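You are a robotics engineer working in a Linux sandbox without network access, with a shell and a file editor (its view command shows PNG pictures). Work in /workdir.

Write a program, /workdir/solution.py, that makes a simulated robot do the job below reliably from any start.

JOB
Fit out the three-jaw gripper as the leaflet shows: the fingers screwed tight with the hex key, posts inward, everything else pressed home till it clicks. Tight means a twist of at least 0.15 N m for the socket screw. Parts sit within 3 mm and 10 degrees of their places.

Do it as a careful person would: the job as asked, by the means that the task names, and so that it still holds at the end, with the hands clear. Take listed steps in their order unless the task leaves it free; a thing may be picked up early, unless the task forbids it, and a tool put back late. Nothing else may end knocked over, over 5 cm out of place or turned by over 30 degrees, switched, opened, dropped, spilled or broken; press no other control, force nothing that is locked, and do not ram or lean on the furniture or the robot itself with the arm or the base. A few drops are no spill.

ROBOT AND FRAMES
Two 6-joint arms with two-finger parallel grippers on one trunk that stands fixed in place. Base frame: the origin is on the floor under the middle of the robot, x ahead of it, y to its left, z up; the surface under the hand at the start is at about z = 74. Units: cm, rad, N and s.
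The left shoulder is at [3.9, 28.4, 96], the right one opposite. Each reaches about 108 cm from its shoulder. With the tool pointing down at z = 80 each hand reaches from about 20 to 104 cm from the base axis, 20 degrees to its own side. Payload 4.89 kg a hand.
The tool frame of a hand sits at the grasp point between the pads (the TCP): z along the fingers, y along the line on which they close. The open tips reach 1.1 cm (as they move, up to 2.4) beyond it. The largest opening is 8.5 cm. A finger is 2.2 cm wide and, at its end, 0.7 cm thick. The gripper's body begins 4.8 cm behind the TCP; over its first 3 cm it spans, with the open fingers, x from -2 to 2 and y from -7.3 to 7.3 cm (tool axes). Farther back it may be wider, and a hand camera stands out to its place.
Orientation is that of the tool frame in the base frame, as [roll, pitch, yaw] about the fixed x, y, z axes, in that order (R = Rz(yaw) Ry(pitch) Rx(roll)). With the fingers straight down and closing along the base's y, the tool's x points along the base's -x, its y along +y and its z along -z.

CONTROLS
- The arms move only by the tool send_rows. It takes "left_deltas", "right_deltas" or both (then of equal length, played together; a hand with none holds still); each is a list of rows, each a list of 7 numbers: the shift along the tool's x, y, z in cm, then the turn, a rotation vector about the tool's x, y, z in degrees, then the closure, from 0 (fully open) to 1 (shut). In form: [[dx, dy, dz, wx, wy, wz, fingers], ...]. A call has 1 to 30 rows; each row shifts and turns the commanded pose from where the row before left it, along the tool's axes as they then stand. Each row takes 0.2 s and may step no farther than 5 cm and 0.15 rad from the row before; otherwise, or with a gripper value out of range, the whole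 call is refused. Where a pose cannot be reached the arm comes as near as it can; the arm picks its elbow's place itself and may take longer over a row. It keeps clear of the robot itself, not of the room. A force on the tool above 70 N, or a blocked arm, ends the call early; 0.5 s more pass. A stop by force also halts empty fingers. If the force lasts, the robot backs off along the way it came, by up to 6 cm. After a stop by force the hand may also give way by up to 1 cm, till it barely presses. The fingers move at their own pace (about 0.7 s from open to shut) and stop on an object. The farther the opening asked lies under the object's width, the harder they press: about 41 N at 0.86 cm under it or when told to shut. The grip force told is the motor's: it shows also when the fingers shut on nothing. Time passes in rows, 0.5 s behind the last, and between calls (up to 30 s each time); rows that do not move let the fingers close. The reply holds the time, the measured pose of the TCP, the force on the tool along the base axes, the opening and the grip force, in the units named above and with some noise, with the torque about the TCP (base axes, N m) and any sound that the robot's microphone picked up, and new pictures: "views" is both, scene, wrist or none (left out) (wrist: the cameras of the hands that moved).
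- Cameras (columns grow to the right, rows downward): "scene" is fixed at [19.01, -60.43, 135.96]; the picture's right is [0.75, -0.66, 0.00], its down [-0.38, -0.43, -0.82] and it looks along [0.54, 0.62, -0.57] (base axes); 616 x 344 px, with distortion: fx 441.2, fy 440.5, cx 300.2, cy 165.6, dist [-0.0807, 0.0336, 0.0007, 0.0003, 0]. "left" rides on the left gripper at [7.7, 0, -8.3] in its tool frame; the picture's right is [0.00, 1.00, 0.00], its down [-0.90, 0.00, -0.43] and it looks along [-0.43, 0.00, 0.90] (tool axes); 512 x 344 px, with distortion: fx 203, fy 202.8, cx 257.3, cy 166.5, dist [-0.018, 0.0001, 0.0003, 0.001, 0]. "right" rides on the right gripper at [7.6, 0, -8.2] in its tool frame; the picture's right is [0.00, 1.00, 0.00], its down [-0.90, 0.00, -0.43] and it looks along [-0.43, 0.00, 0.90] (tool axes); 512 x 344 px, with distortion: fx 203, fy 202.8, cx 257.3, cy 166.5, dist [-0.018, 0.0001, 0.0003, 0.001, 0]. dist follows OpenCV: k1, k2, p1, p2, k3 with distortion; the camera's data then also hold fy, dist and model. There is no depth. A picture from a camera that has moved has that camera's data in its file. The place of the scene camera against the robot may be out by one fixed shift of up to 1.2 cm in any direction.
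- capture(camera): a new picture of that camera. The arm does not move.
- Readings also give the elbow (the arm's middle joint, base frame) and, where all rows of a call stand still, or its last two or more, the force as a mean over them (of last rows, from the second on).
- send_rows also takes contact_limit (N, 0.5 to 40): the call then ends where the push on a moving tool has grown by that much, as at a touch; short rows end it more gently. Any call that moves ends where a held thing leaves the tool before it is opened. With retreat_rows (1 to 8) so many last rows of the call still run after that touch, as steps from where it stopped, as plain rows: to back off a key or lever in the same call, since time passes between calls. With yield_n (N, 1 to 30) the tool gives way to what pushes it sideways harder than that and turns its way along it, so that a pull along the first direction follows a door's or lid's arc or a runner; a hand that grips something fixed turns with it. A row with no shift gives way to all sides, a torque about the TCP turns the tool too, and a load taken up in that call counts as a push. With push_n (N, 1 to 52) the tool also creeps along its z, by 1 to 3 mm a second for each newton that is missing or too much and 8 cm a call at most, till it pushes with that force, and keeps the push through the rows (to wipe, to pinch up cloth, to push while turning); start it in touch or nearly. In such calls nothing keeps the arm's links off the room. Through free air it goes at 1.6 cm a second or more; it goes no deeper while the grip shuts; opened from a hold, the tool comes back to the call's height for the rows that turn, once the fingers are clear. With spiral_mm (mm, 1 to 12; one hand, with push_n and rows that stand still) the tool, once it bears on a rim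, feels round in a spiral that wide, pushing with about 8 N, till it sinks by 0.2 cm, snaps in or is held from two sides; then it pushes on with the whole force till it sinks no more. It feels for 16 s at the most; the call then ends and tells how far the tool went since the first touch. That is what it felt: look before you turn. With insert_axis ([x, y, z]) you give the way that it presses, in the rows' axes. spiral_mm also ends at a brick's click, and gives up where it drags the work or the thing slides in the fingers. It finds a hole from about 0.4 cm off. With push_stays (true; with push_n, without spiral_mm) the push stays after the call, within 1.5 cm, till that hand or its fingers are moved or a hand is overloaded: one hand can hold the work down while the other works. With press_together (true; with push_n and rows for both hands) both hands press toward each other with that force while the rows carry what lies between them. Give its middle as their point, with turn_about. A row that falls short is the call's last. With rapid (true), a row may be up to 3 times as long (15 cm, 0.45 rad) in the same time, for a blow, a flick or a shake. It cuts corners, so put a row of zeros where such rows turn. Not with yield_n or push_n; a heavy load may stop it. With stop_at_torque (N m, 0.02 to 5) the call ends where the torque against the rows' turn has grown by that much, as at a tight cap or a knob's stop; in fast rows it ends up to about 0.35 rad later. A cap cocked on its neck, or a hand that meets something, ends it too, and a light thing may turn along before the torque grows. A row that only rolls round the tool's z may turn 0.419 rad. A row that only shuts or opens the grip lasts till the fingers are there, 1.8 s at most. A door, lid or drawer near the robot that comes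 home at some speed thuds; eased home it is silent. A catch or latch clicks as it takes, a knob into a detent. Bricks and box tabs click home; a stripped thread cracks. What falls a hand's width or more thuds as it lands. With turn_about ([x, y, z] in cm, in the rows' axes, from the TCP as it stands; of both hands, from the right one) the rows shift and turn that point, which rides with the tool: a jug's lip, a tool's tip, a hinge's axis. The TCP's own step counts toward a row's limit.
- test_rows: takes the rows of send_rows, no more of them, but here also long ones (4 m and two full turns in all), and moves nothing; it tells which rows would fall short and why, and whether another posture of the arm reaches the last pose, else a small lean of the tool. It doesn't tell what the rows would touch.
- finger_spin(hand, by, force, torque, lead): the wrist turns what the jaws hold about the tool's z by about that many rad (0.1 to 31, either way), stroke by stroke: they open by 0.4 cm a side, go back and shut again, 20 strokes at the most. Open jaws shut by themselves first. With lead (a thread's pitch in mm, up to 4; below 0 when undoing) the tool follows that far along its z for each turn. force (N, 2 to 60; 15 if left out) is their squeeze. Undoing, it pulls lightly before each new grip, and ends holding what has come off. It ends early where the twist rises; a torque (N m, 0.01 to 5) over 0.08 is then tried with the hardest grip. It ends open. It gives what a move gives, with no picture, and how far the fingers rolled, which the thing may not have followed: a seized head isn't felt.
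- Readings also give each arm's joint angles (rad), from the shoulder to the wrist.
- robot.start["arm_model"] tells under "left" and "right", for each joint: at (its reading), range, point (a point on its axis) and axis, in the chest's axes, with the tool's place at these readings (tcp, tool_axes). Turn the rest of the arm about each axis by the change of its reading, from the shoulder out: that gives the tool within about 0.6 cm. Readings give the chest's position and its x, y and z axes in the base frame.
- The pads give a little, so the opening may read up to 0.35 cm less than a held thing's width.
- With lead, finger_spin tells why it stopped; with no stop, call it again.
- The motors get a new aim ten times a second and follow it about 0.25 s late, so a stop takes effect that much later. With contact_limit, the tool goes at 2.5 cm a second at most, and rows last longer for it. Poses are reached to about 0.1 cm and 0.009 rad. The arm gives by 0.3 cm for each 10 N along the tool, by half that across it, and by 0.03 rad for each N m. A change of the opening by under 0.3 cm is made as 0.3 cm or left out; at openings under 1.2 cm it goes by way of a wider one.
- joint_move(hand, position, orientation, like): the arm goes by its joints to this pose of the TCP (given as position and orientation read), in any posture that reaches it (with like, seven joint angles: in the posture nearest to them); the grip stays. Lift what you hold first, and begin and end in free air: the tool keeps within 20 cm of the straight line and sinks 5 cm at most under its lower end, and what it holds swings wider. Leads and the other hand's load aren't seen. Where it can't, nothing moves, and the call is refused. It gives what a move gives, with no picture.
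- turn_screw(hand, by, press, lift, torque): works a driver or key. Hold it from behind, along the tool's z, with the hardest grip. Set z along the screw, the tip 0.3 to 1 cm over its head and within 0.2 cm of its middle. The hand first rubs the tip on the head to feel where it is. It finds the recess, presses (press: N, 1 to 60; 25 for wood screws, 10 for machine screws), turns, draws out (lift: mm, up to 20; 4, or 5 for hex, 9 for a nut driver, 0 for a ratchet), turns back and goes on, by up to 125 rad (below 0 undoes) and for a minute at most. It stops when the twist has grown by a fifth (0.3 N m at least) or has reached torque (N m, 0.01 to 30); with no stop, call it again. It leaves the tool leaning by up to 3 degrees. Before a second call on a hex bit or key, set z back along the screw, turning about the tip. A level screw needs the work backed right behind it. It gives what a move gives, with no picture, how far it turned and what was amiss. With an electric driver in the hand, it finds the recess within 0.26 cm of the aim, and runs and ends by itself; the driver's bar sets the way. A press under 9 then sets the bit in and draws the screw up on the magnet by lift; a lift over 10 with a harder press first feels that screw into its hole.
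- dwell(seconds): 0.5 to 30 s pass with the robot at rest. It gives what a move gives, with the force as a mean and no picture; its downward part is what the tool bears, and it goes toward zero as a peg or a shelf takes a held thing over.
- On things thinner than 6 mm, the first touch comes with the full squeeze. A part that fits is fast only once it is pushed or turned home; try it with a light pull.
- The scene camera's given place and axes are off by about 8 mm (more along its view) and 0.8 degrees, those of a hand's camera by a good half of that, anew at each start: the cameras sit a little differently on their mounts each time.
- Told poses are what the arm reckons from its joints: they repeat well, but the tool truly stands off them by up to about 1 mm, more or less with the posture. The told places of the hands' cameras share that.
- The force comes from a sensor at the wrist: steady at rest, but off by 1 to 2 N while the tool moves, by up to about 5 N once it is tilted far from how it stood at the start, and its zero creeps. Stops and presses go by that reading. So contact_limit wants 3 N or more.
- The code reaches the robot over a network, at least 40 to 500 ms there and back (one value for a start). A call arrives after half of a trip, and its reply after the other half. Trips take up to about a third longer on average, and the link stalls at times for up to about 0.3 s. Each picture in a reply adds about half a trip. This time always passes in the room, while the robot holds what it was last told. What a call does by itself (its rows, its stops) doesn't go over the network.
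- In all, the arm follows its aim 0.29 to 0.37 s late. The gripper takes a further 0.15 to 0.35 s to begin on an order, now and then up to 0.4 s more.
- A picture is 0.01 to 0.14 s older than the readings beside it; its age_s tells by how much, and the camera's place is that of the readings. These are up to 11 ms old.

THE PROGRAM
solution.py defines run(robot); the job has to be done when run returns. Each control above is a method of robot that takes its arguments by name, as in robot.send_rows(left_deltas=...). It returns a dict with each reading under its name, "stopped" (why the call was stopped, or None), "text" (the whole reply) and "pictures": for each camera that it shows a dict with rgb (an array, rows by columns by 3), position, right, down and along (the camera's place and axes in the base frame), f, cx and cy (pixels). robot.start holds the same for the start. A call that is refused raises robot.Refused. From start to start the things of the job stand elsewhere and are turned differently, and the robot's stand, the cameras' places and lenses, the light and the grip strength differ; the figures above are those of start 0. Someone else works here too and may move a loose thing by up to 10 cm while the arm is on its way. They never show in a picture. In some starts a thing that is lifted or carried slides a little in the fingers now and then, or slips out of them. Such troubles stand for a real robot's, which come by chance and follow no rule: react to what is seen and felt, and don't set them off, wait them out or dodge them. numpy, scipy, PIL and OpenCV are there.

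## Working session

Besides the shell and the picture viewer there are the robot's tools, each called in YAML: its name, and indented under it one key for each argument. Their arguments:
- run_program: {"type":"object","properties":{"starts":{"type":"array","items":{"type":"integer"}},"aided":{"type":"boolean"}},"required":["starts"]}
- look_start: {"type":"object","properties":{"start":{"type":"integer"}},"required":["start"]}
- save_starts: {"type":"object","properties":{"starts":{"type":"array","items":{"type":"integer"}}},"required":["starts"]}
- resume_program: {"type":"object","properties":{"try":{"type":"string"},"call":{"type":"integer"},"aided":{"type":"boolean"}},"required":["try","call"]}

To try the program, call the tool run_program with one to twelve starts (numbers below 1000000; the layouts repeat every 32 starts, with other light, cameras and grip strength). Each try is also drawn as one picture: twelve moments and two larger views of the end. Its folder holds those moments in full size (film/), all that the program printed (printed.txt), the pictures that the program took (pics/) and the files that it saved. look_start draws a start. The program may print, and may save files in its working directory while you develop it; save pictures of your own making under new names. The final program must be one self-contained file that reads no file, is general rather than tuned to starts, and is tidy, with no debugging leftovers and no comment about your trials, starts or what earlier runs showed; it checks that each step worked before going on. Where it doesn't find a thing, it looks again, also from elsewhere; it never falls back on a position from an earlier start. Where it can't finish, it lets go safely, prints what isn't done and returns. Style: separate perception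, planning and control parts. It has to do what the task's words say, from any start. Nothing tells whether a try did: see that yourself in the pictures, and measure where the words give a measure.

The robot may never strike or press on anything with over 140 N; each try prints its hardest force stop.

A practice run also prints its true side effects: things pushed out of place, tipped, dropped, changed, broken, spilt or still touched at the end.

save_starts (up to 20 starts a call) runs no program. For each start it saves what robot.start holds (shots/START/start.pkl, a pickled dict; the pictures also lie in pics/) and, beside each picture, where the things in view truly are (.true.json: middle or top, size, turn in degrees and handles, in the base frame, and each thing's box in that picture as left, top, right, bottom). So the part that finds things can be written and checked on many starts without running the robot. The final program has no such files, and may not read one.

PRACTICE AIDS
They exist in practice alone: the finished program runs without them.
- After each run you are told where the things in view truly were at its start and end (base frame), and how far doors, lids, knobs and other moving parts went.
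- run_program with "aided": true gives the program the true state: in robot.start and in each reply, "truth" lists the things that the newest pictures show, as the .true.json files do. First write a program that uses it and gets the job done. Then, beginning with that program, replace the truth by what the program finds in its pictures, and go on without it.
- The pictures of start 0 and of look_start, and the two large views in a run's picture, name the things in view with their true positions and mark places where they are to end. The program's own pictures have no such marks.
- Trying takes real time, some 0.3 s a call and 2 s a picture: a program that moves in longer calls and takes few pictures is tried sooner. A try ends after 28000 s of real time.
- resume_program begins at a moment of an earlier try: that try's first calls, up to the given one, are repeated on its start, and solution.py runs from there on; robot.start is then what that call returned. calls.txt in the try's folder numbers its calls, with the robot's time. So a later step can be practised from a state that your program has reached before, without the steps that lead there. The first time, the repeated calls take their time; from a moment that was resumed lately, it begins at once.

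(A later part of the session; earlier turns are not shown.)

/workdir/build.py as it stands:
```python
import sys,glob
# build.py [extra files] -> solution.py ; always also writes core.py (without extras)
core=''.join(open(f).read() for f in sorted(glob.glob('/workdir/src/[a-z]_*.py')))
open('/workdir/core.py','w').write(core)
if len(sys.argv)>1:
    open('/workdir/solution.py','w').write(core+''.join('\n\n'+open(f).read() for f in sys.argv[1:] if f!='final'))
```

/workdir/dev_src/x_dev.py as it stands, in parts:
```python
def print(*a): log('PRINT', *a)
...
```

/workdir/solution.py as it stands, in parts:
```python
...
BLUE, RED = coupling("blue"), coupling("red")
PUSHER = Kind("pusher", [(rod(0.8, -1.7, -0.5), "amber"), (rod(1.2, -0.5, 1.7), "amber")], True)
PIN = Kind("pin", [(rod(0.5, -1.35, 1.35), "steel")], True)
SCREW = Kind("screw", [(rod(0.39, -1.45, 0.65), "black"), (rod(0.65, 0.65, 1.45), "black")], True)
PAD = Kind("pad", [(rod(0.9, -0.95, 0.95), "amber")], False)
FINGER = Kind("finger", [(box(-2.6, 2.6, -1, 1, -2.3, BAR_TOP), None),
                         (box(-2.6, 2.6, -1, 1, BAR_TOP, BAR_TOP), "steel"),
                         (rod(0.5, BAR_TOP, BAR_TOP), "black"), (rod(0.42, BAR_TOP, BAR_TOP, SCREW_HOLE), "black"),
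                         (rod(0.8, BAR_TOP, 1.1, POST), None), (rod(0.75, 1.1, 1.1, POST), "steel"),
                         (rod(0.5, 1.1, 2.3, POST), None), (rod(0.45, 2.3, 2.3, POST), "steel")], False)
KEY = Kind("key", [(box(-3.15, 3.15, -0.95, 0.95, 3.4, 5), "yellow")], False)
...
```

resume_program:
  try: "019_start3"
  call: 341
  aided: true

```text
start 3: the program ran to its end; ended at 922 s after 1 calls; force stops 0; side effects: none; picture: runs/020_start3/film.png
truly, at the start (base frame, cm): gripper finger middle [65.9, -11.6, 76.3], turned -114.0 degrees; gripper finger middle [41.8, 2.2, 76.3], turned 41.0 degrees; gripper finger middle [51.8, -10.2, 76.3], turned -29.0 degrees; brass pusher middle [51.2, -19.1, 75.2], turned 131.0 degrees; blue air coupling middle [68.0, 35.5, 74.8], turned 173.0 degrees; red air coupling middle [56.4, 34.5, 74.8], turned 26.0 degrees; dowel pin middle [34.9, 6.8, 74.5], turned -88.0 degrees; dowel pin middle [67.1, 27.5, 74.5], turned -50.0 degrees; dowel pin middle [63.0, 37.2, 74.5], turned -160.0 degrees; socket screw middle [36.8, 20.5, 74.5], turned 94.0 degrees; socket screw middle [43.2, 15.5, 74.5], turned 137.0 degrees; socket screw middle [40.2, 24.9, 74.5], turned -5.0 degrees; orange finger pad middle [68.3, 8.7, 74.9], turned -150.0 degrees; orange finger pad middle [37.7, 11.6, 74.9], turned 9.0 degrees; orange finger pad middle [40.3, -15.2, 74.9], turned 26.0 degrees; screw holder middle [59.0, 23.5, 74.8], turned -90.0 degrees
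truly, at the end (base frame, cm): gripper finger middle [62.0, 2.0, 83.7], turned -1.0 degrees; gripper finger middle [55.2, 5.9, 83.7], turned 120.0 degrees; gripper finger middle [55.3, -1.8, 83.7], turned -120.0 degrees; brass pusher middle [57.5, 2.0, 81.9], turned -120.0 degrees; blue air coupling middle [49.6, 4.4, 78.6], turned 75.0 degrees; red air coupling middle [49.6, -0.4, 78.6], turned 115.0 degrees; dowel pin middle [55.3, -1.9, 81.4], turned 116.0 degrees; dowel pin middle [62.0, 2.0, 81.3], turned 121.0 degrees; dowel pin middle [55.2, 5.9, 81.4], turned 134.0 degrees; socket screw middle [54.4, -3.3, 82.7], turned 60.0 degrees; socket screw middle [54.5, 7.3, 82.7], turned -92.0 degrees; socket screw middle [63.6, 2.0, 82.7], turned 117.0 degrees; orange finger pad middle [68.3, 8.7, 74.9], turned -150.0 degrees; orange finger pad middle [37.7, 11.6, 74.9], turned 9.0 degrees; orange finger pad middle [40.3, -15.2, 74.9], turned 26.0 degrees; tee-handle hex key middle [54.2, -37.5, 79.5], turned 34.0 degrees
```

```bash
cd /workdir; cut -c1-250 runs/020_start3/log.txt | tail -30; grep -A4 "PID" /tmp/top.txt | head -20
```

```text
======= screw 0
#1  t=922.2 {'views': 'wrist'} | r[13] [54.2, -37.48, 92.74] lean[0.1, 0.2] yaw34.2 F[1.0, 0.2, 1.4] Tz-0.01 g3.56/0.1 PIC1 
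Traceback (most recent call last):
  File "solution.py", line 1647, in run
    hand = job.take_key(place)
  File "solution.py", line 1522, in take_key
    if not (key and self.grasp(key, lambda part: self.planner.key_grip(part, place))):
                    ~~~~~~~~~~^^^^^^^^^^^^^^^^^^^^^^^^^^^^^^^^^^^^^^^^^^^^^^^^^^^^^^
  File "solution.py", line 1336, in grasp
    if self.sight(part, grip.hand, grip.hover):
       ~~~~~~~~~~^^^^^^^^^^^^^^^^^^^^^^^^^^^^^
  File "solution.py", line 1611, in sight
    same = super().sight(part, hand, pose); s.tell(f'sight same={same} q={part.quality:.2f} head={heading(part.axis):.0f}', part.kind, part.pose.p); return same
                                            ~~~~~~^^^^^^^^^^^^^^^^^^^^^^^^^^^^^^^^^^^^^^^^^^^^^^^^^^^^^^^^^^^^^^^^^^^^^^^^^^^^^^^^^^^^^^^^^^^^^^^^^
  File "solution.py", line 1607, in tell
    t = s.true(kind, p)
  File "solution.py", line 1604, in true
    c = [t for t in s.robot.truth or [] if kind_of(t) is kind]
                                           ^^^^^^^
NameError: name 'kind_of' is not defined

  PID USER      PR  NI    VIRT    RES    SHR S  %CPU  %MEM     TIME+ COMMAND
    1 root      10 -10   65516  13324   9900 S   0.0   0.3   0:20.14 process_a+
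    2 root      20   0       0      0      0 S   0.0   0.0   0:00.00 kthreadd
    3 root      20   0       0      0      0 S   0.0   0.0   0:00.00 pool_work+
    4 root       0 -20       0      0      0 I   0.0   0.0   0:00.00 kworker/R+
--
  PID USER      PR  NI    VIRT    RES    SHR S  %CPU  %MEM     TIME+ COMMAND
  440 root      20   0   21068  15368   5548 S   0.5   0.4   0:32.75 python3.13
 4379 agent     20   0  387420  95468  50744 S   0.5   2.3   0:00.28 python3.13
 2124 root      20   0       0      0      0 I   0.2   0.0   0:09.69 kdamond.0
    1 root      10 -10   65592  13360   9900 S   0.2   0.3   0:20.26 process_a+
--
  PID USER      PR  NI    VIRT    RES    SHR S  %CPU  %MEM     TIME+ COMMAND
  440 root      20   0   21068  15368   5548 R   0.5   0.4   0:33.03 python3.13
 2124 root      20   0       0      0      0 I   0.2   0.0   0:09.84 kdamond.0
    1 root      10 -10   65592  13360   9900 S   0.2   0.3   0:20.36 process_a+
 4379 agent     20   0  387420  95468  50744 S   0.1   2.3   0:00.32 python3.13
--
  PID USER      PR  NI    VIRT    RES    SHR S  %CPU  %MEM     TIME+ COMMAND
  440 root      20   0   21068  15368   5548 S   0.5   0.4   0:33.32 python3.13
```

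```bash
cd /workdir && cat >> dev_src/x_rec.py <<'E'
NAME = {'key': KEY, 'blue': BLUE, 'red': RED, 'pusher': PUSHER, 'pad': PAD, 'finger': FINGER, 'pin': PIN, 'screw': SCREW}
def kind_of(t):
    w = t['name'].split(); return NAME.get(w[-1]) or (NAME.get(w[0]) if w[-1] == 'coupling' else None)
E
cat > lint.py <<'E'
import ast,builtins,sys,symtable
src=open('solution.py').read(); top=symtable.symtable(src,'s','exec')
G={s.get_name() for s in top.get_symbols() if s.is_assigned() or s.is_imported() or s.is_namespace()}|set(dir(builtins))
used=set()
def walk(t):
    for s in t.get_symbols():
        if s.is_global() and s.is_referenced():
            used.add(s.get_name())
            if s.get_name() not in G: print('undefined',s.get_name(),'in',t.get_name())
    for c in t.get_children(): walk(c)
walk(top)
if len(sys.argv)>1:
    print('unused globals',[n for n in G-set(dir(builtins))-used])
    T=ast.parse(src); attrs={n.attr for n in ast.walk(T) if isinstance(n,ast.Attribute)}
    print('unused methods',[f.name for c in ast.walk(T) if isinstance(c,ast.ClassDef) for f in c.body if isinstance(f,ast.FunctionDef) and f.name not in attrs and not f.name.startswith('__')])
    print('long',[i+1 for i,l in enumerate(src.split('\n')) if len(l)>120])
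E
python3 build.py dev_src/x_rec.py dev_src/x_dev.py dev_src/x_state.py dev_src/x_key.py && python3 lint.py
```

```text
(no output)
```

resume_program:
  try: "019_start3"
  call: 341
  aided: true

```text
start 3: the program ran to its end; ended at 1669 s after 230 calls; force stops 0; side effects: none; picture: runs/021_start3/film.png
truly, at the start (base frame, cm): gripper finger middle [65.9, -11.6, 76.3], turned -114.0 degrees; gripper finger middle [41.8, 2.2, 76.3], turned 41.0 degrees; gripper finger middle [51.8, -10.2, 76.3], turned -29.0 degrees; brass pusher middle [51.2, -19.1, 75.2], turned 131.0 degrees; blue air coupling middle [68.0, 35.5, 74.8], turned 173.0 degrees; red air coupling middle [56.4, 34.5, 74.8], turned 26.0 degrees; dowel pin middle [34.9, 6.8, 74.5], turned -88.0 degrees; dowel pin middle [67.1, 27.5, 74.5], turned -50.0 degrees; dowel pin middle [63.0, 37.2, 74.5], turned -160.0 degrees; socket screw middle [36.8, 20.5, 74.5], turned 94.0 degrees; socket screw middle [43.2, 15.5, 74.5], turned 137.0 degrees; socket screw middle [40.2, 24.9, 74.5], turned -5.0 degrees; orange finger pad middle [68.3, 8.7, 74.9], turned -150.0 degrees; orange finger pad middle [37.7, 11.6, 74.9], turned 9.0 degrees; orange finger pad middle [40.3, -15.2, 74.9], turned 26.0 degrees; screw holder middle [59.0, 23.5, 74.8], turned -90.0 degrees
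truly, at the end (base frame, cm): gripper finger middle [62.0, 2.0, 83.7], turned -1.0 degrees; gripper finger middle [55.2, 5.9, 83.7], turned 120.0 degrees; gripper finger middle [55.3, -1.8, 83.7], turned -120.0 degrees; brass pusher middle [57.5, 2.0, 81.9], turned -120.0 degrees; blue air coupling middle [49.6, 4.4, 78.6], turned 75.0 degrees; red air coupling middle [49.6, -0.4, 78.6], turned 115.0 degrees; dowel pin middle [55.3, -1.9, 81.4], turned 116.0 degrees; dowel pin middle [62.0, 2.0, 81.3], turned 121.0 degrees; socket screw middle [54.5, -3.3, 81.9], turned 45.0 degrees; socket screw middle [54.5, 7.3, 81.9], turned -107.0 degrees; socket screw middle [63.6, 2.0, 81.9], turned 101.0 degrees; orange finger pad middle [68.3, 8.7, 74.9], turned -150.0 degrees; orange finger pad middle [37.7, 11.6, 74.9], turned 9.0 degrees; orange finger pad middle [40.3, -15.2, 74.9], turned 26.0 degrees; tee-handle hex key middle [53.6, -37.5, 79.5], turned 34.0 degrees; key holder middle [53.6, -37.4, 76.2], turned -56.0 degrees
```

```bash
cd /workdir; cut -c1-210 runs/021_start3/log.txt | sed 's/; the commanded.*//; s/stopped in row [0-9]* (right hand): //' | grep -v "capture\|>> the force on the tool changed" | head -150
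```

```text
======= screw 0
#1  t=922.2 {'views': 'wrist'} | r[13] [54.19, -37.45, 92.71] lean[0.2, 0.2] yaw34.0 F[1.0, 0.3, 1.6] Tz-0.01 g3.56/0.0 PIC1 
TRUE sight same=True q=0.56 head=0 key [ -3.5 -39.7   5.5] err [-0.07 -0.17  0.  ] yaw 34.0 tilt 0
#2  t=923.9 {} | r[2] [54.18, -37.66, 89.77] lean[0.1, 0.4] yaw33.5 F[0.7, -0.1, 1.2] Tz0.0 g3.56/0.2 
#3  t=927.8 {'contact_limit': 4} | r[15] [54.12, -37.63, 84.76] lean[0.2, 0.3] yaw33.5 F[0.8, -0.4, 0.7] Tz0.01 g3.56/0.0 
#4  t=929.3 {} | r[1] [54.12, -37.63, 84.75] lean[0.2, 0.3] yaw33.5 F[0.4, -0.5, 1.0] Tz0.0 g2.0/35.1 
#5  t=931.0 {} | r[4] [54.1, -37.62, 92.77] lean[0.1, 0.4] yaw33.5 F[1.1, -0.2, -0.6] Tz-0.01 g2.0/34.8 
tip [ 0.   0.  10.3]
#6  t=936.4 {} | r[22] [63.82, 1.41, 95.58] lean[0.3, 0.2] yaw191.5 F[1.0, 0.0, 0.6] Tz0.01 g2.0/34.4 
#7  t=938.9 {'contact_limit': 4} | r[12] [63.84, 1.4, 94.4] lean[0.3, 0.2] yaw191.5 F[0.6, -0.2, 1.8] Tz0.0 g2.0/34.8 
      >> taken
TRUE rim screw [ 6.1 -0.1 10.1] err [ 0.08 -0.04  1.45] yaw 117.0 tilt 0
TRUE rim key [ 6.1 -0.1 10.1] err [ 0.18  0.56 -4.95] yaw -168.0 tilt 1
   depth 0.0 tip at [ 0.12 -0.51 -0.05]
#9  t=940.3 {} | r[1] [63.82, 1.4, 95.0] lean[0.3, 0.2] yaw191.5 F[0.7, -0.2, -0.5] Tz-0.01 g2.0/35.5 
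#10  t=941.7 {} | r[2] [63.65, 1.95, 94.96] lean[0.3, 0.2] yaw191.5 F[0.6, -1.1, 0.2] Tz-0.01 g2.0/34.8 
#11  t=943.6 {'contact_limit': 4} | r[8] [63.68, 1.93, 94.43] lean[0.3, 0.2] yaw191.5 F[0.4, 0.0, 2.4] Tz0.0 g2.0/34.7 
      >> taken
TRUE peck 192 screw [ 6.1 -0.1 10.1] err [ 0.08 -0.04  1.45] yaw 117.0 tilt 0
TRUE peck 192 key [ 6.1 -0.1 10.1] err [ 0.28 -0.04 -4.95] yaw -168.0 tilt 1
   depth -0.03 tip at [-0.04  0.02 -0.02]
#13  t=959.7 {'push_n': 7, 'spiral_mm': 3} | r[4] [63.63, 1.92, 93.86] lean[0.0, -0.5] yaw191.6 F[1.7, 1.0, 2.4] Tz0.0 g2.0/35.2 
      >> the right tool went since the first touch: [-0.06, 0.0, -0.54] / it sank and bears again, or is held from two sides
      >> taken
TRUE spiral 192 screw [ 6.1 -0.1 10.1] err [ 0.08 -0.04  1.45] yaw 108.0 tilt 0
TRUE spiral 192 key [ 6.1 -0.1 10.1] err [ 0.18 -0.04 -4.55] yaw -168.0 tilt 2
   depth 0.54 tip at [ 0.03 -0.04 -0.59]
tip [-0.02110916 -0.04856075 10.30009645]
#15  t=966.6 {'turn_about': [-0.021109164646513343, -0.048560749438062746, 10.300096454767722], 'push_n': 4, 'stop_at_torque': 0.1} | r[28] [63.7, 1.96, 93.75] lean[-0.1, -0.1] yaw-133.3 F[0.9, -0.5, 3.6] Tz0.0
#16  t=967.7 {} | r[1] [63.65, 1.97, 94.72] lean[-0.1, -0.1] yaw-133.3 F[1.4, -0.5, -0.6] Tz-0.02 g2.0/34.6 
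#17  t=971.4 {} | r[14] [63.62, 1.95, 94.72] lean[0.2, -0.6] yaw166.2 F[0.0, -0.5, 0.2] Tz0.01 g2.0/35.0 
#18  t=973.9 {'contact_limit': 4} | r[7] [63.64, 1.95, 93.77] lean[-0.2, -0.4] yaw166.8 F[1.7, 0.1, 1.5] Tz0.0 g2.0/34.6 
   re-entry 0.02
#19  t=980.0 {'turn_about': [-0.021109164646513343, -0.048560749438062746, 10.300096454767722], 'push_n': 4, 'stop_at_torque': 0.1} | r[26] [63.74, 2.01, 93.65] lean[-0.4, 0.2] yaw-133.3 F[1.0, -0.3, 1.2] Tz0.0
#20  t=981.1 {} | r[1] [63.75, 2.01, 94.67] lean[-0.4, 0.2] yaw-133.3 F[0.6, -0.2, -0.1] Tz-0.01 g2.0/34.9 
#21  t=988.1 {} | r[30] [63.72, 1.99, 94.68] lean[0.1, -0.2] yaw116.3 F[0.8, -0.3, 0.1] Tz-0.01 g2.0/35.6 
#22  t=990.2 {} | r[6] [63.72, 1.99, 94.7] lean[0.1, -0.1] yaw166.4 F[0.4, 0.1, 0.2] Tz-0.02 g2.0/34.3 
#23  t=992.2 {'contact_limit': 4} | r[7] [63.7, 1.95, 93.92] lean[-0.1, 0.0] yaw166.4 F[-0.2, -0.1, -0.5] Tz-0.01 g2.0/34.4 
   re-entry 0.27
#24  t=998.6 {'turn_about': [-0.021109164646513343, -0.048560749438062746, 10.300096454767722], 'push_n': 4, 'stop_at_torque': 0.1} | r[25] [63.69, 2.0, 93.78] lean[-0.2, -0.2] yaw-133.5 F[-0.1, -1.4, 1.5] Tz0.
#25  t=999.7 {} | r[1] [63.68, 2.0, 94.8] lean[0.1, -0.4] yaw-133.6 F[0.5, -0.3, 0.2] Tz-0.01 g2.0/34.9 
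#26  t=1006.6 {} | r[30] [63.74, 2.04, 94.78] lean[0.5, -0.0] yaw116.2 F[0.3, -0.3, 0.7] Tz0.01 g2.0/35.3 
#27  t=1008.8 {} | r[6] [63.75, 2.03, 94.79] lean[0.5, 0.1] yaw166.2 F[1.1, 0.4, 0.4] Tz-0.02 g2.0/34.4 
#28  t=1011.5 {'contact_limit': 4} | r[7] [63.68, 2.01, 93.56] lean[-0.3, 0.0] yaw166.8 F[1.1, 0.0, 2.2] Tz0.01 g2.0/34.1 
   re-entry -0.22
#29  t=1017.7 {'turn_about': [-0.021109164646513343, -0.048560749438062746, 10.300096454767722], 'push_n': 4, 'stop_at_torque': 0.1} | r[26] [63.72, 2.04, 93.46] lean[-0.4, 0.1] yaw-134.0 F[-0.8, 0.5, 3.1] Tz0.
#30  t=1018.8 {} | r[1] [63.72, 2.03, 94.43] lean[0.0, -0.1] yaw-133.6 F[0.7, -0.1, 0.2] Tz-0.02 g2.0/34.5 
#31  t=1025.8 {} | r[30] [63.81, 2.0, 94.43] lean[-0.0, -0.2] yaw115.8 F[0.0, 0.1, 0.4] Tz-0.01 g2.0/35.3 
#32  t=1028.1 {} | r[6] [63.81, 2.0, 94.45] lean[-0.1, -0.2] yaw165.8 F[0.5, 0.2, 1.2] Tz-0.02 g2.0/35.1 
#33  t=1030.2 {'contact_limit': 4} | r[7] [63.7, 1.97, 93.71] lean[-0.1, -0.1] yaw165.9 F[-0.4, 0.0, -0.2] Tz0.02 g2.0/34.9 
   re-entry 0.25
#34  t=1036.1 {'turn_about': [-0.021109164646513343, -0.048560749438062746, 10.300096454767722], 'push_n': 4, 'stop_at_torque': 0.1} | r[25] [63.75, 1.99, 93.56] lean[-0.2, 0.3] yaw-133.7 F[-2.0, -0.9, 3.9] Tz0
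#35  t=1037.2 {} | r[1] [63.75, 2.05, 94.61] lean[-0.1, -0.1] yaw-133.8 F[0.9, -0.3, 0.4] Tz-0.01 g2.0/34.9 
#36  t=1044.1 {} | r[30] [63.82, 2.04, 94.6] lean[-0.2, 0.1] yaw116.4 F[0.6, -0.2, -0.1] Tz0.0 g2.0/34.8 
#37  t=1046.3 {} | r[6] [63.8, 2.01, 94.59] lean[0.1, 0.2] yaw166.5 F[0.8, 0.0, 0.8] Tz0.0 g2.0/34.8 
#38  t=1048.5 {'contact_limit': 4} | r[7] [63.85, 2.01, 93.82] lean[0.1, 0.2] yaw166.6 F[0.8, 0.1, 1.8] Tz0.0 g2.0/34.8 
   re-entry 0.26
#39  t=1054.6 {'turn_about': [-0.021109164646513343, -0.048560749438062746, 10.300096454767722], 'push_n': 4, 'stop_at_torque': 0.1} | r[26] [63.8, 2.0, 93.69] lean[-0.1, 0.5] yaw-133.5 F[-1.0, -1.1, 1.6] Tz0.0
#40  t=1055.7 {} | r[1] [63.86, 2.09, 94.71] lean[-0.1, 0.3] yaw-133.5 F[0.5, 0.1, 0.2] Tz-0.02 g2.0/34.5 
#41  t=1062.7 {} | r[30] [63.83, 2.07, 94.76] lean[-0.0, -0.2] yaw116.5 F[-0.1, 0.0, 0.4] Tz-0.02 g2.0/34.9 
#42  t=1064.9 {} | r[6] [63.83, 2.07, 94.76] lean[-0.0, -0.2] yaw166.3 F[0.6, -0.1, 0.5] Tz-0.01 g2.0/34.9 
#43  t=1067.4 {'contact_limit': 4} | r[7] [63.71, 1.95, 93.62] lean[0.1, -0.1] yaw166.3 F[0.2, 0.6, -0.4] Tz-0.01 g2.0/35.0 
   re-entry -0.07
#44  t=1073.3 {'turn_about': [-0.021109164646513343, -0.048560749438062746, 10.300096454767722], 'push_n': 4, 'stop_at_torque': 0.1} | r[25] [63.78, 1.99, 93.35] lean[-0.1, 0.4] yaw-133.5 F[-3.2, -0.2, 3.3] Tz0
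#45  t=1074.5 {} | r[1] [63.82, 1.98, 94.43] lean[-0.0, -0.3] yaw-133.2 F[0.5, -0.3, 0.3] Tz-0.02 g2.0/34.5 
#46  t=1081.4 {} | r[30] [63.83, 1.96, 94.4] lean[-0.1, -0.1] yaw116.2 F[0.5, -0.4, 0.3] Tz-0.02 g2.0/34.6 
#47  t=1083.5 {} | r[6] [63.91, 1.99, 94.39] lean[0.0, 0.4] yaw166.2 F[0.8, -0.1, 0.1] Tz0.0 g2.0/35.0 
#48  t=1086.0 {'contact_limit': 4} | r[7] [63.68, 1.96, 93.19] lean[-0.0, 0.0] yaw166.2 F[2.1, 0.1, -1.2] Tz0.02 g2.0/34.7 
   re-entry -0.16
#49  t=1091.6 {'turn_about': [-0.021109164646513343, -0.048560749438062746, 10.300096454767722], 'push_n': 4, 'stop_at_torque': 0.1} | r[25] [63.65, 1.99, 93.11] lean[0.1, -0.2] yaw-102.4 F[0.7, -1.3, 1.8] Tz0.
      >> the torque grew by the amount asked
      >> taken
TRUE stop screw [ 6.1 -0.1 10.1] err [ 0.08 -0.04  2.25] yaw 105.0 tilt 0
TRUE stop key [ 6.1 -0.1 10.1] err [ 0.08  0.06 -3.75] yaw -100.0 tilt 1
   depth 1.29 tip at [-0.04  0.03 -1.34]
#51  t=1093.3 {'turn_about': [-0.021109164646513343, -0.048560749438062746, 10.300096454767722]} | r[2] [63.67, 1.98, 93.11] lean[0.1, -0.2] yaw-103.3 F[0.5, 0.0, 0.4] Tz0.0 g2.0/34.9 
#52  t=1094.6 {'turn_about': [-0.021109164646513343, -0.048560749438062746, 10.300096454767722]} | r[2] [63.67, 1.98, 93.11] lean[0.1, -0.2] yaw-106.6 F[0.6, 0.3, 0.8] Tz0.01 g2.0/35.1 
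#53  t=1096.0 {'turn_about': [-0.021109164646513343, -0.048560749438062746, 10.300096454767722]} | r[2] [63.67, 1.99, 93.11] lean[0.0, -0.2] yaw-109.4 F[1.0, 0.2, 0.4] Tz-0.01 g2.0/35.0 
#54  t=1097.3 {'turn_about': [-0.021109164646513343, -0.048560749438062746, 10.300096454767722]} | r[2] [63.67, 1.99, 93.11] lean[0.0, -0.2] yaw-112.4 F[1.2, 0.3, 1.1] Tz0.04 g2.0/34.6 
#55  t=1098.6 {'turn_about': [-0.021109164646513343, -0.048560749438062746, 10.300096454767722]} | r[2] [63.68, 2.02, 93.11] lean[-0.2, -0.1] yaw-115.1 F[0.6, 0.4, 0.7] Tz0.24 g2.0/35.0 
#56  t=1100.0 {'turn_about': [-0.021109164646513343, -0.048560749438062746, 10.300096454767722]} | r[2] [63.67, 2.01, 93.11] lean[-0.1, -0.3] yaw-117.9 F[2.0, 1.3, 0.4] Tz0.39 g2.0/34.8 
      >> taken
TRUE tight screw [ 6.1 -0.1 10.1] err [ 0.08 -0.04  2.25] yaw 101.0 tilt 0
TRUE tight key [ 6.1 -0.1 10.1] err [ 0.08  0.06 -3.75] yaw -118.0 tilt 1
   depth 1.29 tip at [-0.02  0.02 -1.34]
#58  t=1101.5 {'turn_about': [-0.021109164646513343, -0.048560749438062746, 10.300096454767722]} | r[1] [63.67, 2.02, 93.12] lean[-0.1, -0.3] yaw-116.5 F[0.7, 0.4, 0.8] Tz0.0 g2.0/34.7 
#59  t=1102.6 {'turn_about': [-0.021109164646513343, -0.048560749438062746, 10.300096454767722]} | r[1] [63.67, 2.02, 93.12] lean[-0.1, -0.2] yaw-114.4 F[0.2, -0.4, 0.7] Tz0.01 g2.0/35.3 
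#60  t=1103.7 {'turn_about': [-0.021109164646513343, -0.048560749438062746, 10.300096454767722]} | r[1] [63.67, 2.02, 93.11] lean[-0.1, -0.2] yaw-112.5 F[0.7, 0.2, 0.5] Tz0.01 g2.0/34.9 
#61  t=1105.1 {} | r[2] [63.65, 2.01, 95.12] lean[-0.1, -0.2] yaw-112.5 F[0.9, -0.4, 0.2] Tz-0.01 g2.0/34.8 
      >> taken
TRUE out screw [ 6.1 -0.1 10.1] err [ 0.08 -0.04  2.25] yaw 101.0 tilt 0
TRUE out key [ 6.1 -0.1 10.1] err [ 0.08  0.06 -5.75] yaw -112.0 tilt 1
   depth -0.72 tip at [-0.04  0.03  0.67]
======= screw 1
tip [ 0.   0.  10.3]
#63  t=1112.4 {} | r[30] [56.64, 5.51, 99.01] lean[-0.0, -0.1] yaw125.2 F[0.9, 0.1, 0.7] Tz0.01 g2.0/35.4 
#64  t=1115.3 {} | r[10] [54.53, 6.61, 95.48] lean[0.0, 0.1] yaw199.1 F[0.0, -0.1, 0.6] Tz0.01 g2.0/34.8 
#65  t=1117.9 {'contact_limit': 4} | r[12] [54.49, 6.58, 94.37] lean[0.2, 0.1] yaw199.0 F[0.2, -0.4, 2.1] Tz0.02 g2.0/34.9 
      >> taken
TRUE rim screw [-3.   5.3 10.1] err [ 0.04 -0.04  1.45] yaw -92.0 tilt 0
TRUE rim key [-3.   5.3 10.1] err [ 0.24  0.66 -4.95] yaw -161.0 tilt 1
   depth 0.0 tip at [ 0.17 -0.57 -0.08]
#67  t=1119.4 {} | r[1] [54.5, 6.58, 94.92] lean[0.2, 0.1] yaw199.0 F[0.7, -0.3, -0.1] Tz-0.02 g2.0/34.5 
#68  t=1120.8 {} | r[2] [54.33, 7.1, 94.94] lean[0.2, 0.1] yaw199.0 F[0.8, -0.6, 0.3] Tz-0.01 g2.0/34.6 
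#69  t=1122.7 {'contact_limit': 4} | r[8] [54.3, 7.11, 94.36] lean[0.2, 0.1] yaw199.0 F[1.1, 0.0, 2.1] Tz0.0 g2.0/35.3 
      >> taken
TRUE peck 199 screw [-3.   5.3 10.1] err [ 0.04 -0.04  1.45] yaw -92.0 tilt 0
TRUE peck 199 key [-3.   5.3 10.1] err [ 0.44  0.16 -4.95] yaw -161.0 tilt 1
   depth 0.01 tip at [-0.02 -0.04 -0.09]
#71  t=1140.7 {'push_n': 7, 'spiral_mm': 3} | r[4] [54.57, 7.23, 94.16] lean[0.1, 0.0] yaw198.2 F[0.0, -2.1, 8.3] Tz0.01 g2.0/34.4 
      >> the right tool went since the first touch: [0.27, 0.14, -0.18]
      >> taken
TRUE spiral 199 screw [-3.   5.3 10.1] err [ 0.04 -0.04  1.45] yaw -99.0 tilt 0
TRUE spiral 199 key [-3.   5.3 10.1] err [ 0.14  0.06 -4.85] yaw -162.0 tilt 1
   depth 0.21 tip at [ 0.26  0.06 -0.29]
#73  t=1142.1 {} | r[1] [54.56, 7.23, 94.44] lean[0.8, 0.1] yaw199.1 F[0.2, -0.7, 0.6] Tz0.01 g2.0/34.8 
#74  t=1143.6 {} | r[3] [54.23, 7.3, 94.97] lean[-0.1, -0.1] yaw187.1 F[-0.1, -0.3, 0.4] Tz0.0 g2.0/34.9 
#75  t=1145.6 {'contact_limit': 4} | r[8] [54.2, 7.29, 94.29] lean[-0.1, -0.1] yaw187.2 F[1.0, 0.4, 2.6] Tz0.0 g2.0/34.5 
      >> taken
TRUE peck 187 screw [-3.   5.3 10.1] err [ 0.04 -0.04  1.45] yaw -99.0 tilt 0
TRUE peck 187 key [-3.   5.3 10.1] err [ 0.54 -0.04 -4.95] yaw -173.0 tilt 1
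   depth 0.08 tip at [-0.07  0.05 -0.16]
#77  t=1163.6 {'push_n': 7, 'spiral_mm': 3} | r[4] [54.53, 7.3, 94.1] lean[0.0, 0.0] yaw188.1 F[-3.2, -1.6, 7.2] Tz-0.01 g2.0/34.9 
      >> the right tool went since the first touch: [0.31, -0.01, -0.19]
      >> taken
TRUE spiral 187 screw [-3.   5.3 10.1] err [ 0.04 -0.04  1.45] yaw -101.0 tilt 0
TRUE spiral 187 key [-3.   5.3 10.1] err [ 0.14 -0.04 -4.85] yaw -172.0 tilt 1
   depth 0.27 tip at [ 0.23  0.08 -0.35]
#79  t=1165.1 {} | r[1] [54.65, 7.28, 94.39] lean[0.2, -0.7] yaw187.1 F[1.1, -0.3, 0.6] Tz-0.01 g2.0/34.6 
#80  t=1166.6 {} | r[3] [54.39, 7.27, 94.97] lean[0.2, 0.3] yaw175.1 F[1.6, 0.1, 0.0] Tz0.0 g2.0/34.2 
#81  t=1168.6 {'contact_limit': 4} | r[8] [54.41, 7.29, 94.19] lean[0.2, 0.3] yaw175.2 F[0.5, -0.2, 2.0] Tz-0.01 g2.0/34.4 
      >> taken
TRUE peck 175 screw [-3.   5.3 10.1] err [ 0.04 -0.04  1.45] yaw -101.0 tilt 0
TRUE peck 175 key [-3.   5.3 10.1] err [ 0.34 -0.04 -4.95] yaw 175.0 tilt 1
   depth 0.18 tip at [ 0.07  0.05 -0.26]
#83  t=1186.5 {'push_n': 7, 'spiral_mm': 3} | r[4] [54.55, 7.06, 93.64] lean[0.9, 0.6] yaw175.4 F[-1.2, 4.5, 7.5] Tz-0.03 g2.0/34.5 
      >> the right tool went since the first touch: [0.16, -0.24, -0.56]
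      >> taken
TRUE spiral 175 screw [-3.   5.3 10.1] err [ 0.04 -0.04  1.45] yaw -98.0 tilt 0
TRUE spiral 175 key [-3.   5.3 10.1] err [ 0.14  0.06 -4.55] yaw 176.0 tilt 2
   depth 0.73 tip at [ 0.16 -0.05 -0.81]
tip [ 0.08949961 -0.03970061 10.30150994]
#85  t=1194.6 {'turn_about': [0.08949960968052868, -0.0397006051499199, 10.301509940730737], 'push_n': 4, 'stop_at_torque': 0.1} | r[26] [54.6, 7.01, 93.52] lean[0.4, 0.8] yaw-126.3 F[-1.5, 3.0, 3.6] Tz0.01 g2.
#86  t=1195.8 {} | r[1] [54.63, 6.87, 94.52] lean[-0.0, -0.0] yaw-126.4 F[0.6, -0.8, -0.1] Tz0.0 g2.0/35.0 
#87  t=1202.8 {} | r[30] [54.55, 7.27, 94.52] lean[-0.3, 0.2] yaw123.4 F[0.0, -0.5, 0.1] Tz0.0 g2.0/34.5 
#88  t=1205.0 {} | r[6] [54.49, 7.29, 94.56] lean[-0.1, -0.1] yaw173.5 F[0.6, -0.1, 0.6] Tz-0.01 g2.0/34.6 
#89  t=1207.0 {'contact_limit': 4} | r[7] [54.41, 7.28, 93.84] lean[-0.1, 0.1] yaw173.5 F[0.0, -0.5, -0.3] Tz-0.02 g2.0/35.0 
   re-entry 0.32
#90  t=1213.3 {'turn_about': [0.08949960968052868, -0.0397006051499199, 10.301509940730737], 'push_n': 4, 'stop_at_torque': 0.1} | r[25] [54.58, 7.18, 93.64] lean[-0.5, 0.8] yaw-126.4 F[-1.3, -3.1, 2.1] Tz0.01 
#91  t=1214.4 {} | r[1] [54.66, 7.21, 94.71] lean[-0.0, 0.4] yaw-126.0 F[0.3, -0.4, 0.6] Tz-0.02 g2.0/34.9 
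```

```bash
cd /workdir && cut -c1-400 runs/021_start3/log.txt | sed 's/; the commanded.*//; s/stopped in row [0-9]* (right hand): //; s/.turn_about.: \[[^]]*\]//' | grep -v "capture\|>> the force on the tool changed\|>> taken" | tail -n +135 | grep -v "{} | r\[\(1\|6\|30\)\]" | cut -c1-150
```

```text
   re-entry 0.32
#90  t=1213.3 {, 'push_n': 4, 'stop_at_torque': 0.1} | r[25] [54.58, 7.18, 93.64] lean[-0.5, 0.8] yaw-126.4 F[-1.3, -3.1, 2.1] Tz0.01 g2.0/34.6 
#94  t=1225.9 {'contact_limit': 4} | r[7] [54.54, 7.2, 93.89] lean[-0.1, -0.1] yaw173.2 F[1.1, -0.3, 1.9] Tz0.0 g2.0/34.9 
   re-entry 0.25
#95  t=1231.8 {, 'push_n': 4, 'stop_at_torque': 0.1} | r[25] [54.52, 7.14, 93.62] lean[-0.1, 0.4] yaw-125.6 F[-2.8, -1.6, 3.9] Tz0.01 g2.0/35.2 
#99  t=1244.1 {'contact_limit': 4} | r[7] [54.49, 7.19, 93.82] lean[-0.2, 0.0] yaw174.0 F[1.3, -0.1, 1.6] Tz0.0 g2.0/34.9 
   re-entry 0.2
#100  t=1250.0 {, 'push_n': 4, 'stop_at_torque': 0.1} | r[25] [54.5, 7.17, 93.52] lean[-0.4, 0.4] yaw-126.0 F[-0.8, 0.5, 3.3] Tz0.01 g2.0/34.7 
#104  t=1262.4 {'contact_limit': 4} | r[7] [54.49, 7.15, 93.76] lean[0.4, -0.2] yaw173.8 F[1.7, -0.3, 1.6] Tz0.0 g2.0/34.8 
   re-entry 0.24
#105  t=1268.4 {, 'push_n': 4, 'stop_at_torque': 0.1} | r[25] [54.5, 7.17, 93.38] lean[-0.3, 0.2] yaw-126.1 F[-2.0, -1.7, 0.6] Tz0.02 g2.0/34.8 
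#109  t=1280.5 {'contact_limit': 4} | r[7] [54.54, 7.07, 93.75] lean[0.3, -0.0] yaw174.0 F[0.8, -0.5, 2.5] Tz-0.01 g2.0/34.9 
   re-entry 0.37
#110  t=1286.6 {, 'push_n': 4, 'stop_at_torque': 0.1} | r[25] [54.53, 7.1, 93.35] lean[-0.1, 0.4] yaw-126.1 F[-2.4, 0.2, 1.5] Tz0.01 g2.0/35.0 
#114  t=1298.9 {'contact_limit': 4} | r[7] [54.53, 7.15, 93.66] lean[0.0, -0.1] yaw174.1 F[0.5, 0.2, 2.0] Tz-0.02 g2.0/34.7 
   re-entry 0.31
#115  t=1305.0 {, 'push_n': 4, 'stop_at_torque': 0.1} | r[26] [54.54, 7.05, 93.54] lean[0.4, 0.5] yaw-126.1 F[-2.2, 1.5, 3.6] Tz0.02 g2.0/35.1 
#119  t=1317.6 {'contact_limit': 4} | r[7] [54.37, 7.28, 93.5] lean[-0.1, -0.1] yaw174.2 F[0.1, -0.2, 1.7] Tz-0.02 g2.0/34.5 
   re-entry -0.04
#120  t=1323.8 {, 'push_n': 4, 'stop_at_torque': 0.1} | r[26] [54.49, 7.14, 93.29] lean[-0.2, 0.2] yaw-125.9 F[-0.3, -2.5, 1.9] Tz0.0 g2.0/34.4 
#124  t=1336.2 {'contact_limit': 4} | r[7] [54.51, 7.18, 93.52] lean[-0.1, -0.2] yaw174.0 F[0.7, 0.0, 2.2] Tz0.01 g2.0/35.1 
   re-entry 0.23
#125  t=1342.4 {, 'push_n': 4, 'stop_at_torque': 0.1} | r[25] [54.52, 7.12, 93.2] lean[-0.1, 0.3] yaw-125.8 F[-1.5, -0.4, 3.7] Tz0.01 g2.0/34.6 
#129  t=1355.6 {'contact_limit': 4} | r[7] [54.32, 7.26, 93.06] lean[0.0, -0.2] yaw174.1 F[0.6, -0.3, 1.8] Tz0.0 g2.0/35.1 
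   re-entry -0.14
#130  t=1361.7 {, 'push_n': 4, 'stop_at_torque': 0.1} | r[26] [54.38, 7.14, 92.89] lean[-0.1, -0.4] yaw-125.7 F[1.0, -1.0, 3.4] Tz0.09 g2.0/34.8 
#134  t=1373.9 {'contact_limit': 4} | r[7] [54.37, 7.23, 93.09] lean[0.2, -0.0] yaw174.0 F[1.1, 0.9, -0.7] Tz0.02 g2.0/34.8 
   re-entry 0.2
#135  t=1375.1 {, 'push_n': 4, 'stop_at_torque': 0.1} | r[25] [54.38, 7.24, 93.09] lean[0.2, -0.0] yaw167.7 F[1.8, -0.1, -0.3] Tz0.04 g2.0/34.3 
      >> the torque grew by the amount asked
TRUE stop screw [-3.   5.3 10.1] err [ 0.04 -0.04  2.25] yaw -104.0 tilt 0
TRUE stop key [-3.   5.3 10.1] err [ 0.24 -0.04 -3.95] yaw 169.0 tilt 2
   depth 1.28 tip at [-0.06  0.03 -1.36]
#137  t=1376.8 {} | r[2] [54.37, 7.26, 93.09] lean[0.3, -0.1] yaw166.3 F[1.1, -0.1, 0.7] Tz0.0 g2.0/35.1 
#138  t=1378.1 {} | r[2] [54.37, 7.26, 93.14] lean[0.3, -0.1] yaw163.3 F[1.2, -0.2, 0.3] Tz0.01 g2.0/34.8 
#139  t=1379.4 {} | r[2] [54.37, 7.26, 93.11] lean[0.3, -0.1] yaw160.0 F[1.4, -0.1, 0.6] Tz-0.01 g2.0/34.5 
#140  t=1380.8 {} | r[2] [54.38, 7.27, 93.11] lean[0.2, -0.1] yaw157.3 F[1.0, -0.1, 1.4] Tz0.1 g2.0/34.9 
#141  t=1382.2 {} | r[2] [54.4, 7.28, 93.11] lean[0.3, -0.0] yaw154.5 F[2.1, -0.1, 0.9] Tz0.34 g2.0/34.6 
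TRUE tight screw [-3.   5.3 10.1] err [ 0.04 -0.04  2.25] yaw -107.0 tilt 0
TRUE tight key [-3.   5.3 10.1] err [ 0.24 -0.04 -3.95] yaw 155.0 tilt 2
   depth 1.26 tip at [-0.04  0.08 -1.34]
#146  t=1387.3 {} | r[2] [54.38, 7.26, 95.11] lean[0.2, 0.0] yaw160.2 F[0.6, 0.5, 0.4] Tz0.0 g2.0/35.3 
TRUE out screw [-3.   5.3 10.1] err [ 0.04 -0.04  2.25] yaw -107.0 tilt 0
TRUE out key [-3.   5.3 10.1] err [ 0.24 -0.04 -5.95] yaw 160.0 tilt 2
   depth -0.74 tip at [-0.07  0.05  0.66]
======= screw 2
tip [ 0.   0.  10.3]
#149  t=1392.3 {'contact_limit': 4} | r[11] [54.56, -3.76, 94.13] lean[0.1, -0.1] yaw190.6 F[0.4, 0.1, 2.1] Tz0.0 g2.0/34.8 
TRUE rim screw [-3.  -5.3 10.1] err [ 0.02 -0.    1.45] yaw 60.0 tilt 0
TRUE rim key [-3.  -5.3 10.1] err [ 0.02  0.4  -5.05] yaw -169.0 tilt 2
   depth 0.0 tip at [ 0.08 -0.58 -0.32]
#152  t=1395.1 {} | r[2] [54.5, -3.19, 94.95] lean[0.1, -0.1] yaw190.6 F[1.2, -0.1, 0.1] Tz-0.01 g2.0/34.8 
#153  t=1397.2 {'contact_limit': 4} | r[8] [54.49, -3.2, 94.11] lean[0.1, -0.1] yaw190.6 F[0.3, -0.4, 2.1] Tz-0.01 g2.0/34.5 
TRUE peck 191 screw [-3.  -5.3 10.1] err [ 0.12 -0.    1.45] yaw 60.0 tilt 0
TRUE peck 191 key [-3.  -5.3 10.1] err [ 0.12 -0.1  -4.95] yaw -169.0 tilt 2
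   depth 0.02 tip at [ 0.01 -0.02 -0.34]
#155  t=1415.1 {'push_n': 7, 'spiral_mm': 3} | r[4] [54.26, -3.22, 93.89] lean[-0.8, 0.3] yaw190.0 F[-3.9, -2.1, 7.5] Tz-0.02 g2.0/35.6 
      >> the right tool went since the first touch: [-0.23, -0.03, -0.21]
TRUE spiral 191 screw [-3.  -5.3 10.1] err [ 0.02 -0.    1.45] yaw 54.0 tilt 0
TRUE spiral 191 key [-3.  -5.3 10.1] err [ 0.32 -0.   -4.85] yaw -170.0 tilt 3
   depth 0.24 tip at [-0.29 -0.2  -0.55]
#158  t=1418.1 {} | r[3] [54.55, -3.14, 94.92] lean[-0.3, 0.1] yaw178.7 F[0.9, -0.2, 0.0] Tz0.01 g2.0/34.3 
#159  t=1420.2 {'contact_limit': 4} | r[8] [54.56, -3.16, 94.01] lean[-0.3, 0.1] yaw178.8 F[0.8, -0.2, 1.8] Tz0.0 g2.0/34.8 
TRUE peck 179 screw [-3.  -5.3 10.1] err [ 0.12 -0.    1.45] yaw 54.0 tilt 0
TRUE peck 179 key [-3.  -5.3 10.1] err [ 0.02 -0.1  -4.95] yaw 179.0 tilt 3
   depth 0.12 tip at [ 0.01 -0.06 -0.44]
#161  t=1438.1 {'push_n': 7, 'spiral_mm': 3} | r[4] [54.17, -3.24, 93.85] lean[-0.6, -0.9] yaw178.4 F[4.4, -0.3, 7.7] Tz-0.01 g2.0/35.1 
      >> the right tool went since the first touch: [-0.39, -0.08, -0.16]
TRUE spiral 179 screw [-3.  -5.3 10.1] err [ 0.12 -0.    1.45] yaw 48.0 tilt 0
TRUE spiral 179 key [-3.  -5.3 10.1] err [ 0.42 -0.1  -4.85] yaw 179.0 tilt 4
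   depth 0.28 tip at [-0.2  -0.2  -0.59]
#164  t=1441.2 {} | r[3] [54.62, -3.1, 95.0] lean[-0.1, 0.1] yaw167.4 F[0.7, -0.4, 0.3] Tz-0.01 g2.0/34.7 
#165  t=1443.4 {'contact_limit': 4} | r[8] [54.63, -3.15, 93.97] lean[-0.1, 0.2] yaw166.9 F[1.3, 0.1, 1.8] Tz-0.01 g2.0/35.0 
TRUE peck 167 screw [-3.  -5.3 10.1] err [ 0.12 -0.    1.45] yaw 48.0 tilt 0
TRUE peck 167 key [-3.  -5.3 10.1] err [ 0.02 -0.2  -4.95] yaw 167.0 tilt 3
   depth 0.16 tip at [ 0.04 -0.   -0.48]
#167  t=1461.3 {'push_n': 7, 'spiral_mm': 3} | r[4] [54.76, -3.03, 93.8] lean[-0.9, 1.0] yaw167.6 F[-5.1, -4.6, 7.3] Tz-0.03 g2.0/34.8 
      >> the right tool went since the first touch: [0.16, 0.08, -0.16]
TRUE spiral 167 screw [-3.  -5.3 10.1] err [ 0.02 -0.    1.45] yaw 43.0 tilt 0
TRUE spiral 167 key [-3.  -5.3 10.1] err [ 0.02 -0.2  -4.85] yaw 168.0 tilt 2
   depth 0.33 tip at [ 0.02 -0.03 -0.64]
#170  t=1464.3 {} | r[3] [54.57, -3.23, 94.94] lean[0.0, -0.1] yaw154.7 F[1.7, 0.1, -0.2] Tz-0.01 g2.0/35.2 
#171  t=1467.0 {'contact_limit': 4} | r[8] [54.57, -3.28, 93.8] lean[0.0, -0.1] yaw154.7 F[0.8, 0.1, 2.1] Tz0.0 g2.0/35.2 
TRUE peck 155 screw [-3.  -5.3 10.1] err [ 0.12 -0.    1.45] yaw 43.0 tilt 0
TRUE peck 155 key [-3.  -5.3 10.1] err [ 0.12 -0.1  -4.85] yaw 155.0 tilt 1
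   depth 0.33 tip at [ 0.01 -0.11 -0.65]
#173  t=1484.9 {'push_n': 7, 'spiral_mm': 3} | r[4] [54.71, -3.15, 93.72] lean[-0.4, 0.8] yaw154.2 F[-4.2, -2.5, 7.9] Tz0.0 g2.0/34.5 
      >> the right tool went since the first touch: [0.12, 0.06, -0.07]
TRUE spiral 155 screw [-3.  -5.3 10.1] err [ 0.02 -0.    1.45] yaw 36.0 tilt 0
TRUE spiral 155 key [-3.  -5.3 10.1] err [ 0.12 -0.2  -4.85] yaw 154.0 tilt 2
   depth 0.41 tip at [-0.02 -0.06 -0.72]
tip [-6.99581300e-03  8.93698570e-02  1.03024223e+01]
#175  t=1491.2 {, 'push_n': 4, 'stop_at_torque': 0.1} | r[25] [54.78, -3.14, 93.79] lean[-0.1, -0.1] yaw-133.6 F[0.8, -0.6, 3.4] Tz0.01 g2.0/34.9 
#179  t=1503.8 {'contact_limit': 4} | r[7] [54.52, -3.27, 93.69] lean[-0.1, -0.2] yaw166.1 F[1.0, -0.5, 1.6] Tz0.0 g2.0/34.5 
   re-entry -0.1
#180  t=1510.0 {, 'push_n': 4, 'stop_at_torque': 0.1} | r[26] [54.45, -3.26, 93.37] lean[-0.3, -0.3] yaw-133.6 F[3.2, -0.1, 1.6] Tz0.0 g2.0/35.0 
#184  t=1522.5 {'contact_limit': 4} | r[7] [54.56, -3.23, 93.23] lean[-0.3, 0.2] yaw166.0 F[0.6, -1.6, 3.4] Tz-0.01 g2.0/34.7 
   re-entry -0.14
#185  t=1528.7 {, 'push_n': 4, 'stop_at_torque': 0.1} | r[26] [54.54, -3.33, 93.12] lean[0.1, 0.2] yaw-133.8 F[0.5, 0.3, 3.4] Tz0.02 g2.0/35.5 
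#189  t=1541.3 {'contact_limit': 4} | r[7] [54.53, -3.27, 93.1] lean[-0.0, 0.0] yaw165.8 F[1.1, -1.1, 2.1] Tz0.02 g2.0/35.0 
   re-entry -0.02
#190  t=1547.3 {, 'push_n': 4, 'stop_at_torque': 0.1} | r[25] [54.48, -3.26, 93.02] lean[-0.3, -0.1] yaw-133.7 F[2.4, -0.6, 1.4] Tz0.01 g2.0/35.2 
#194  t=1559.5 {'contact_limit': 4} | r[7] [54.53, -3.32, 93.32] lean[0.2, 0.1] yaw166.2 F[0.7, -1.0, 0.2] Tz0.0 g2.0/34.9 
   re-entry 0.3
#195  t=1565.7 {, 'push_n': 4, 'stop_at_torque': 0.1} | r[26] [54.5, -3.32, 93.16] lean[0.0, -0.1] yaw-133.8 F[3.4, -0.9, 0.8] Tz0.01 g2.0/33.6 
#199  t=1578.2 {'contact_limit': 4} | r[7] [54.57, -3.29, 92.93] lean[-0.0, 0.3] yaw166.0 F[0.4, -1.5, 2.0] Tz0.02 g2.0/35.0 
   re-entry -0.23
#200  t=1584.3 {, 'push_n': 4, 'stop_at_torque': 0.1} | r[26] [54.54, -3.31, 92.78] lean[0.1, -0.0] yaw-134.4 F[1.9, -0.7, 3.2] Tz0.0 g2.0/35.1 
#204  t=1596.8 {'contact_limit': 4} | r[7] [54.57, -3.3, 92.79] lean[-0.1, 0.1] yaw165.7 F[0.4, -0.4, 1.6] Tz0.01 g2.0/35.2 
   re-entry 0.01
#205  t=1602.8 {, 'push_n': 4, 'stop_at_torque': 0.1} | r[25] [54.46, -3.35, 92.71] lean[0.3, -0.3] yaw-134.4 F[4.4, 0.3, 3.7] Tz0.02 g2.0/34.6 
#209  t=1615.5 {'contact_limit': 4} | r[7] [54.52, -3.27, 92.69] lean[-0.1, -0.1] yaw165.8 F[1.3, 0.1, 0.6] Tz0.0 g2.0/34.7 
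   re-entry -0.02
#210  t=1620.9 {, 'push_n': 4, 'stop_at_torque': 0.1} | r[25] [54.43, -3.34, 92.61] lean[0.1, -0.5] yaw-97.6 F[0.9, 0.3, 2.2] Tz0.04 g2.0/34.9 
      >> the torque grew by the amount asked
TRUE stop screw [-3.  -5.3 10.1] err [ 0.02 -0.    2.25] yaw 49.0 tilt 0
TRUE stop key [-3.  -5.3 10.1] err [ 0.12  0.1  -3.75] yaw -96.0 tilt 2
   depth 1.52 tip at [ 0.08 -0.04 -1.84]
#212  t=1622.6 {} | r[2] [54.44, -3.33, 92.6] lean[0.1, -0.5] yaw-98.8 F[0.9, -0.1, 0.8] Tz0.02 g2.0/35.3 
#213  t=1624.0 {} | r[2] [54.44, -3.34, 92.6] lean[0.1, -0.5] yaw-101.8 F[1.1, -0.2, 0.8] Tz0.01 g2.0/33.7 
#214  t=1625.4 {} | r[2] [54.44, -3.33, 92.61] lean[0.1, -0.5] yaw-104.7 F[0.6, 0.1, 1.1] Tz0.01 g2.0/34.6 
#215  t=1626.8 {} | r[2] [54.45, -3.32, 92.61] lean[0.1, -0.4] yaw-107.6 F[1.6, 0.2, 1.0] Tz0.11 g2.0/34.7 
#216  t=1628.1 {} | r[2] [54.42, -3.32, 92.61] lean[0.1, -0.7] yaw-110.4 F[1.4, 1.0, 0.2] Tz0.3 g2.0/34.7 
#217  t=1629.4 {} | r[2] [54.46, -3.28, 92.61] lean[-0.2, -0.5] yaw-113.1 F[1.2, 1.6, 0.5] Tz0.31 g2.0/35.1 
TRUE tight screw [-3.  -5.3 10.1] err [ 0.02 -0.    2.25] yaw 45.0 tilt 0
TRUE tight key [-3.  -5.3 10.1] err [ 0.12  0.1  -3.75] yaw -113.0 tilt 2
   depth 1.52 tip at [ 0.1  -0.05 -1.84]
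#222  t=1634.6 {} | r[2] [54.45, -3.34, 94.62] lean[0.3, -0.4] yaw-107.7 F[0.4, -0.5, -0.3] Tz0.0 g2.0/35.1 
TRUE out screw [-3.  -5.3 10.1] err [ 0.02 -0.    2.25] yaw 45.0 tilt 0
TRUE out key [-3.  -5.3 10.1] err [ 0.12  0.1  -5.75] yaw -107.0 tilt 2
   depth -0.49 tip at [ 0.08 -0.02  0.17]
#224  t=1639.9 {} | r[20] [54.16, -37.71, 90.39] lean[-0.2, 0.2] yaw33.2 F[1.0, 0.7, 0.3] Tz0.02 g2.0/34.9 
#225  t=1642.6 {'contact_limit': 4} | r[17] [54.18, -37.61, 87.87] lean[0.0, -0.1] yaw33.1 F[1.1, 0.4, -0.6] Tz0.0 g2.0/34.3 
#226  t=1663.4 {'push_n': 8, 'spiral_mm': 8} | r[4] [53.53, -37.57, 84.1] lean[-1.1, -0.1] yaw33.1 F[1.4, -6.4, 8.2] Tz0.0 g2.0/34.6 
      >> the right tool went since the first touch: [-0.64, 0.09, -0.07]
#227  t=1664.7 {'contact_limit': 5} | r[2] [53.49, -37.43, 84.15] lean[-0.8, 0.1] yaw33.0 F[1.9, -3.1, -0.4] Tz0.0 g2.0/34.3 
TRUE back key [ -3.5 -39.7   5.5] err [ 0.53 -0.17  0.  ] yaw 34.0 tilt 0
```

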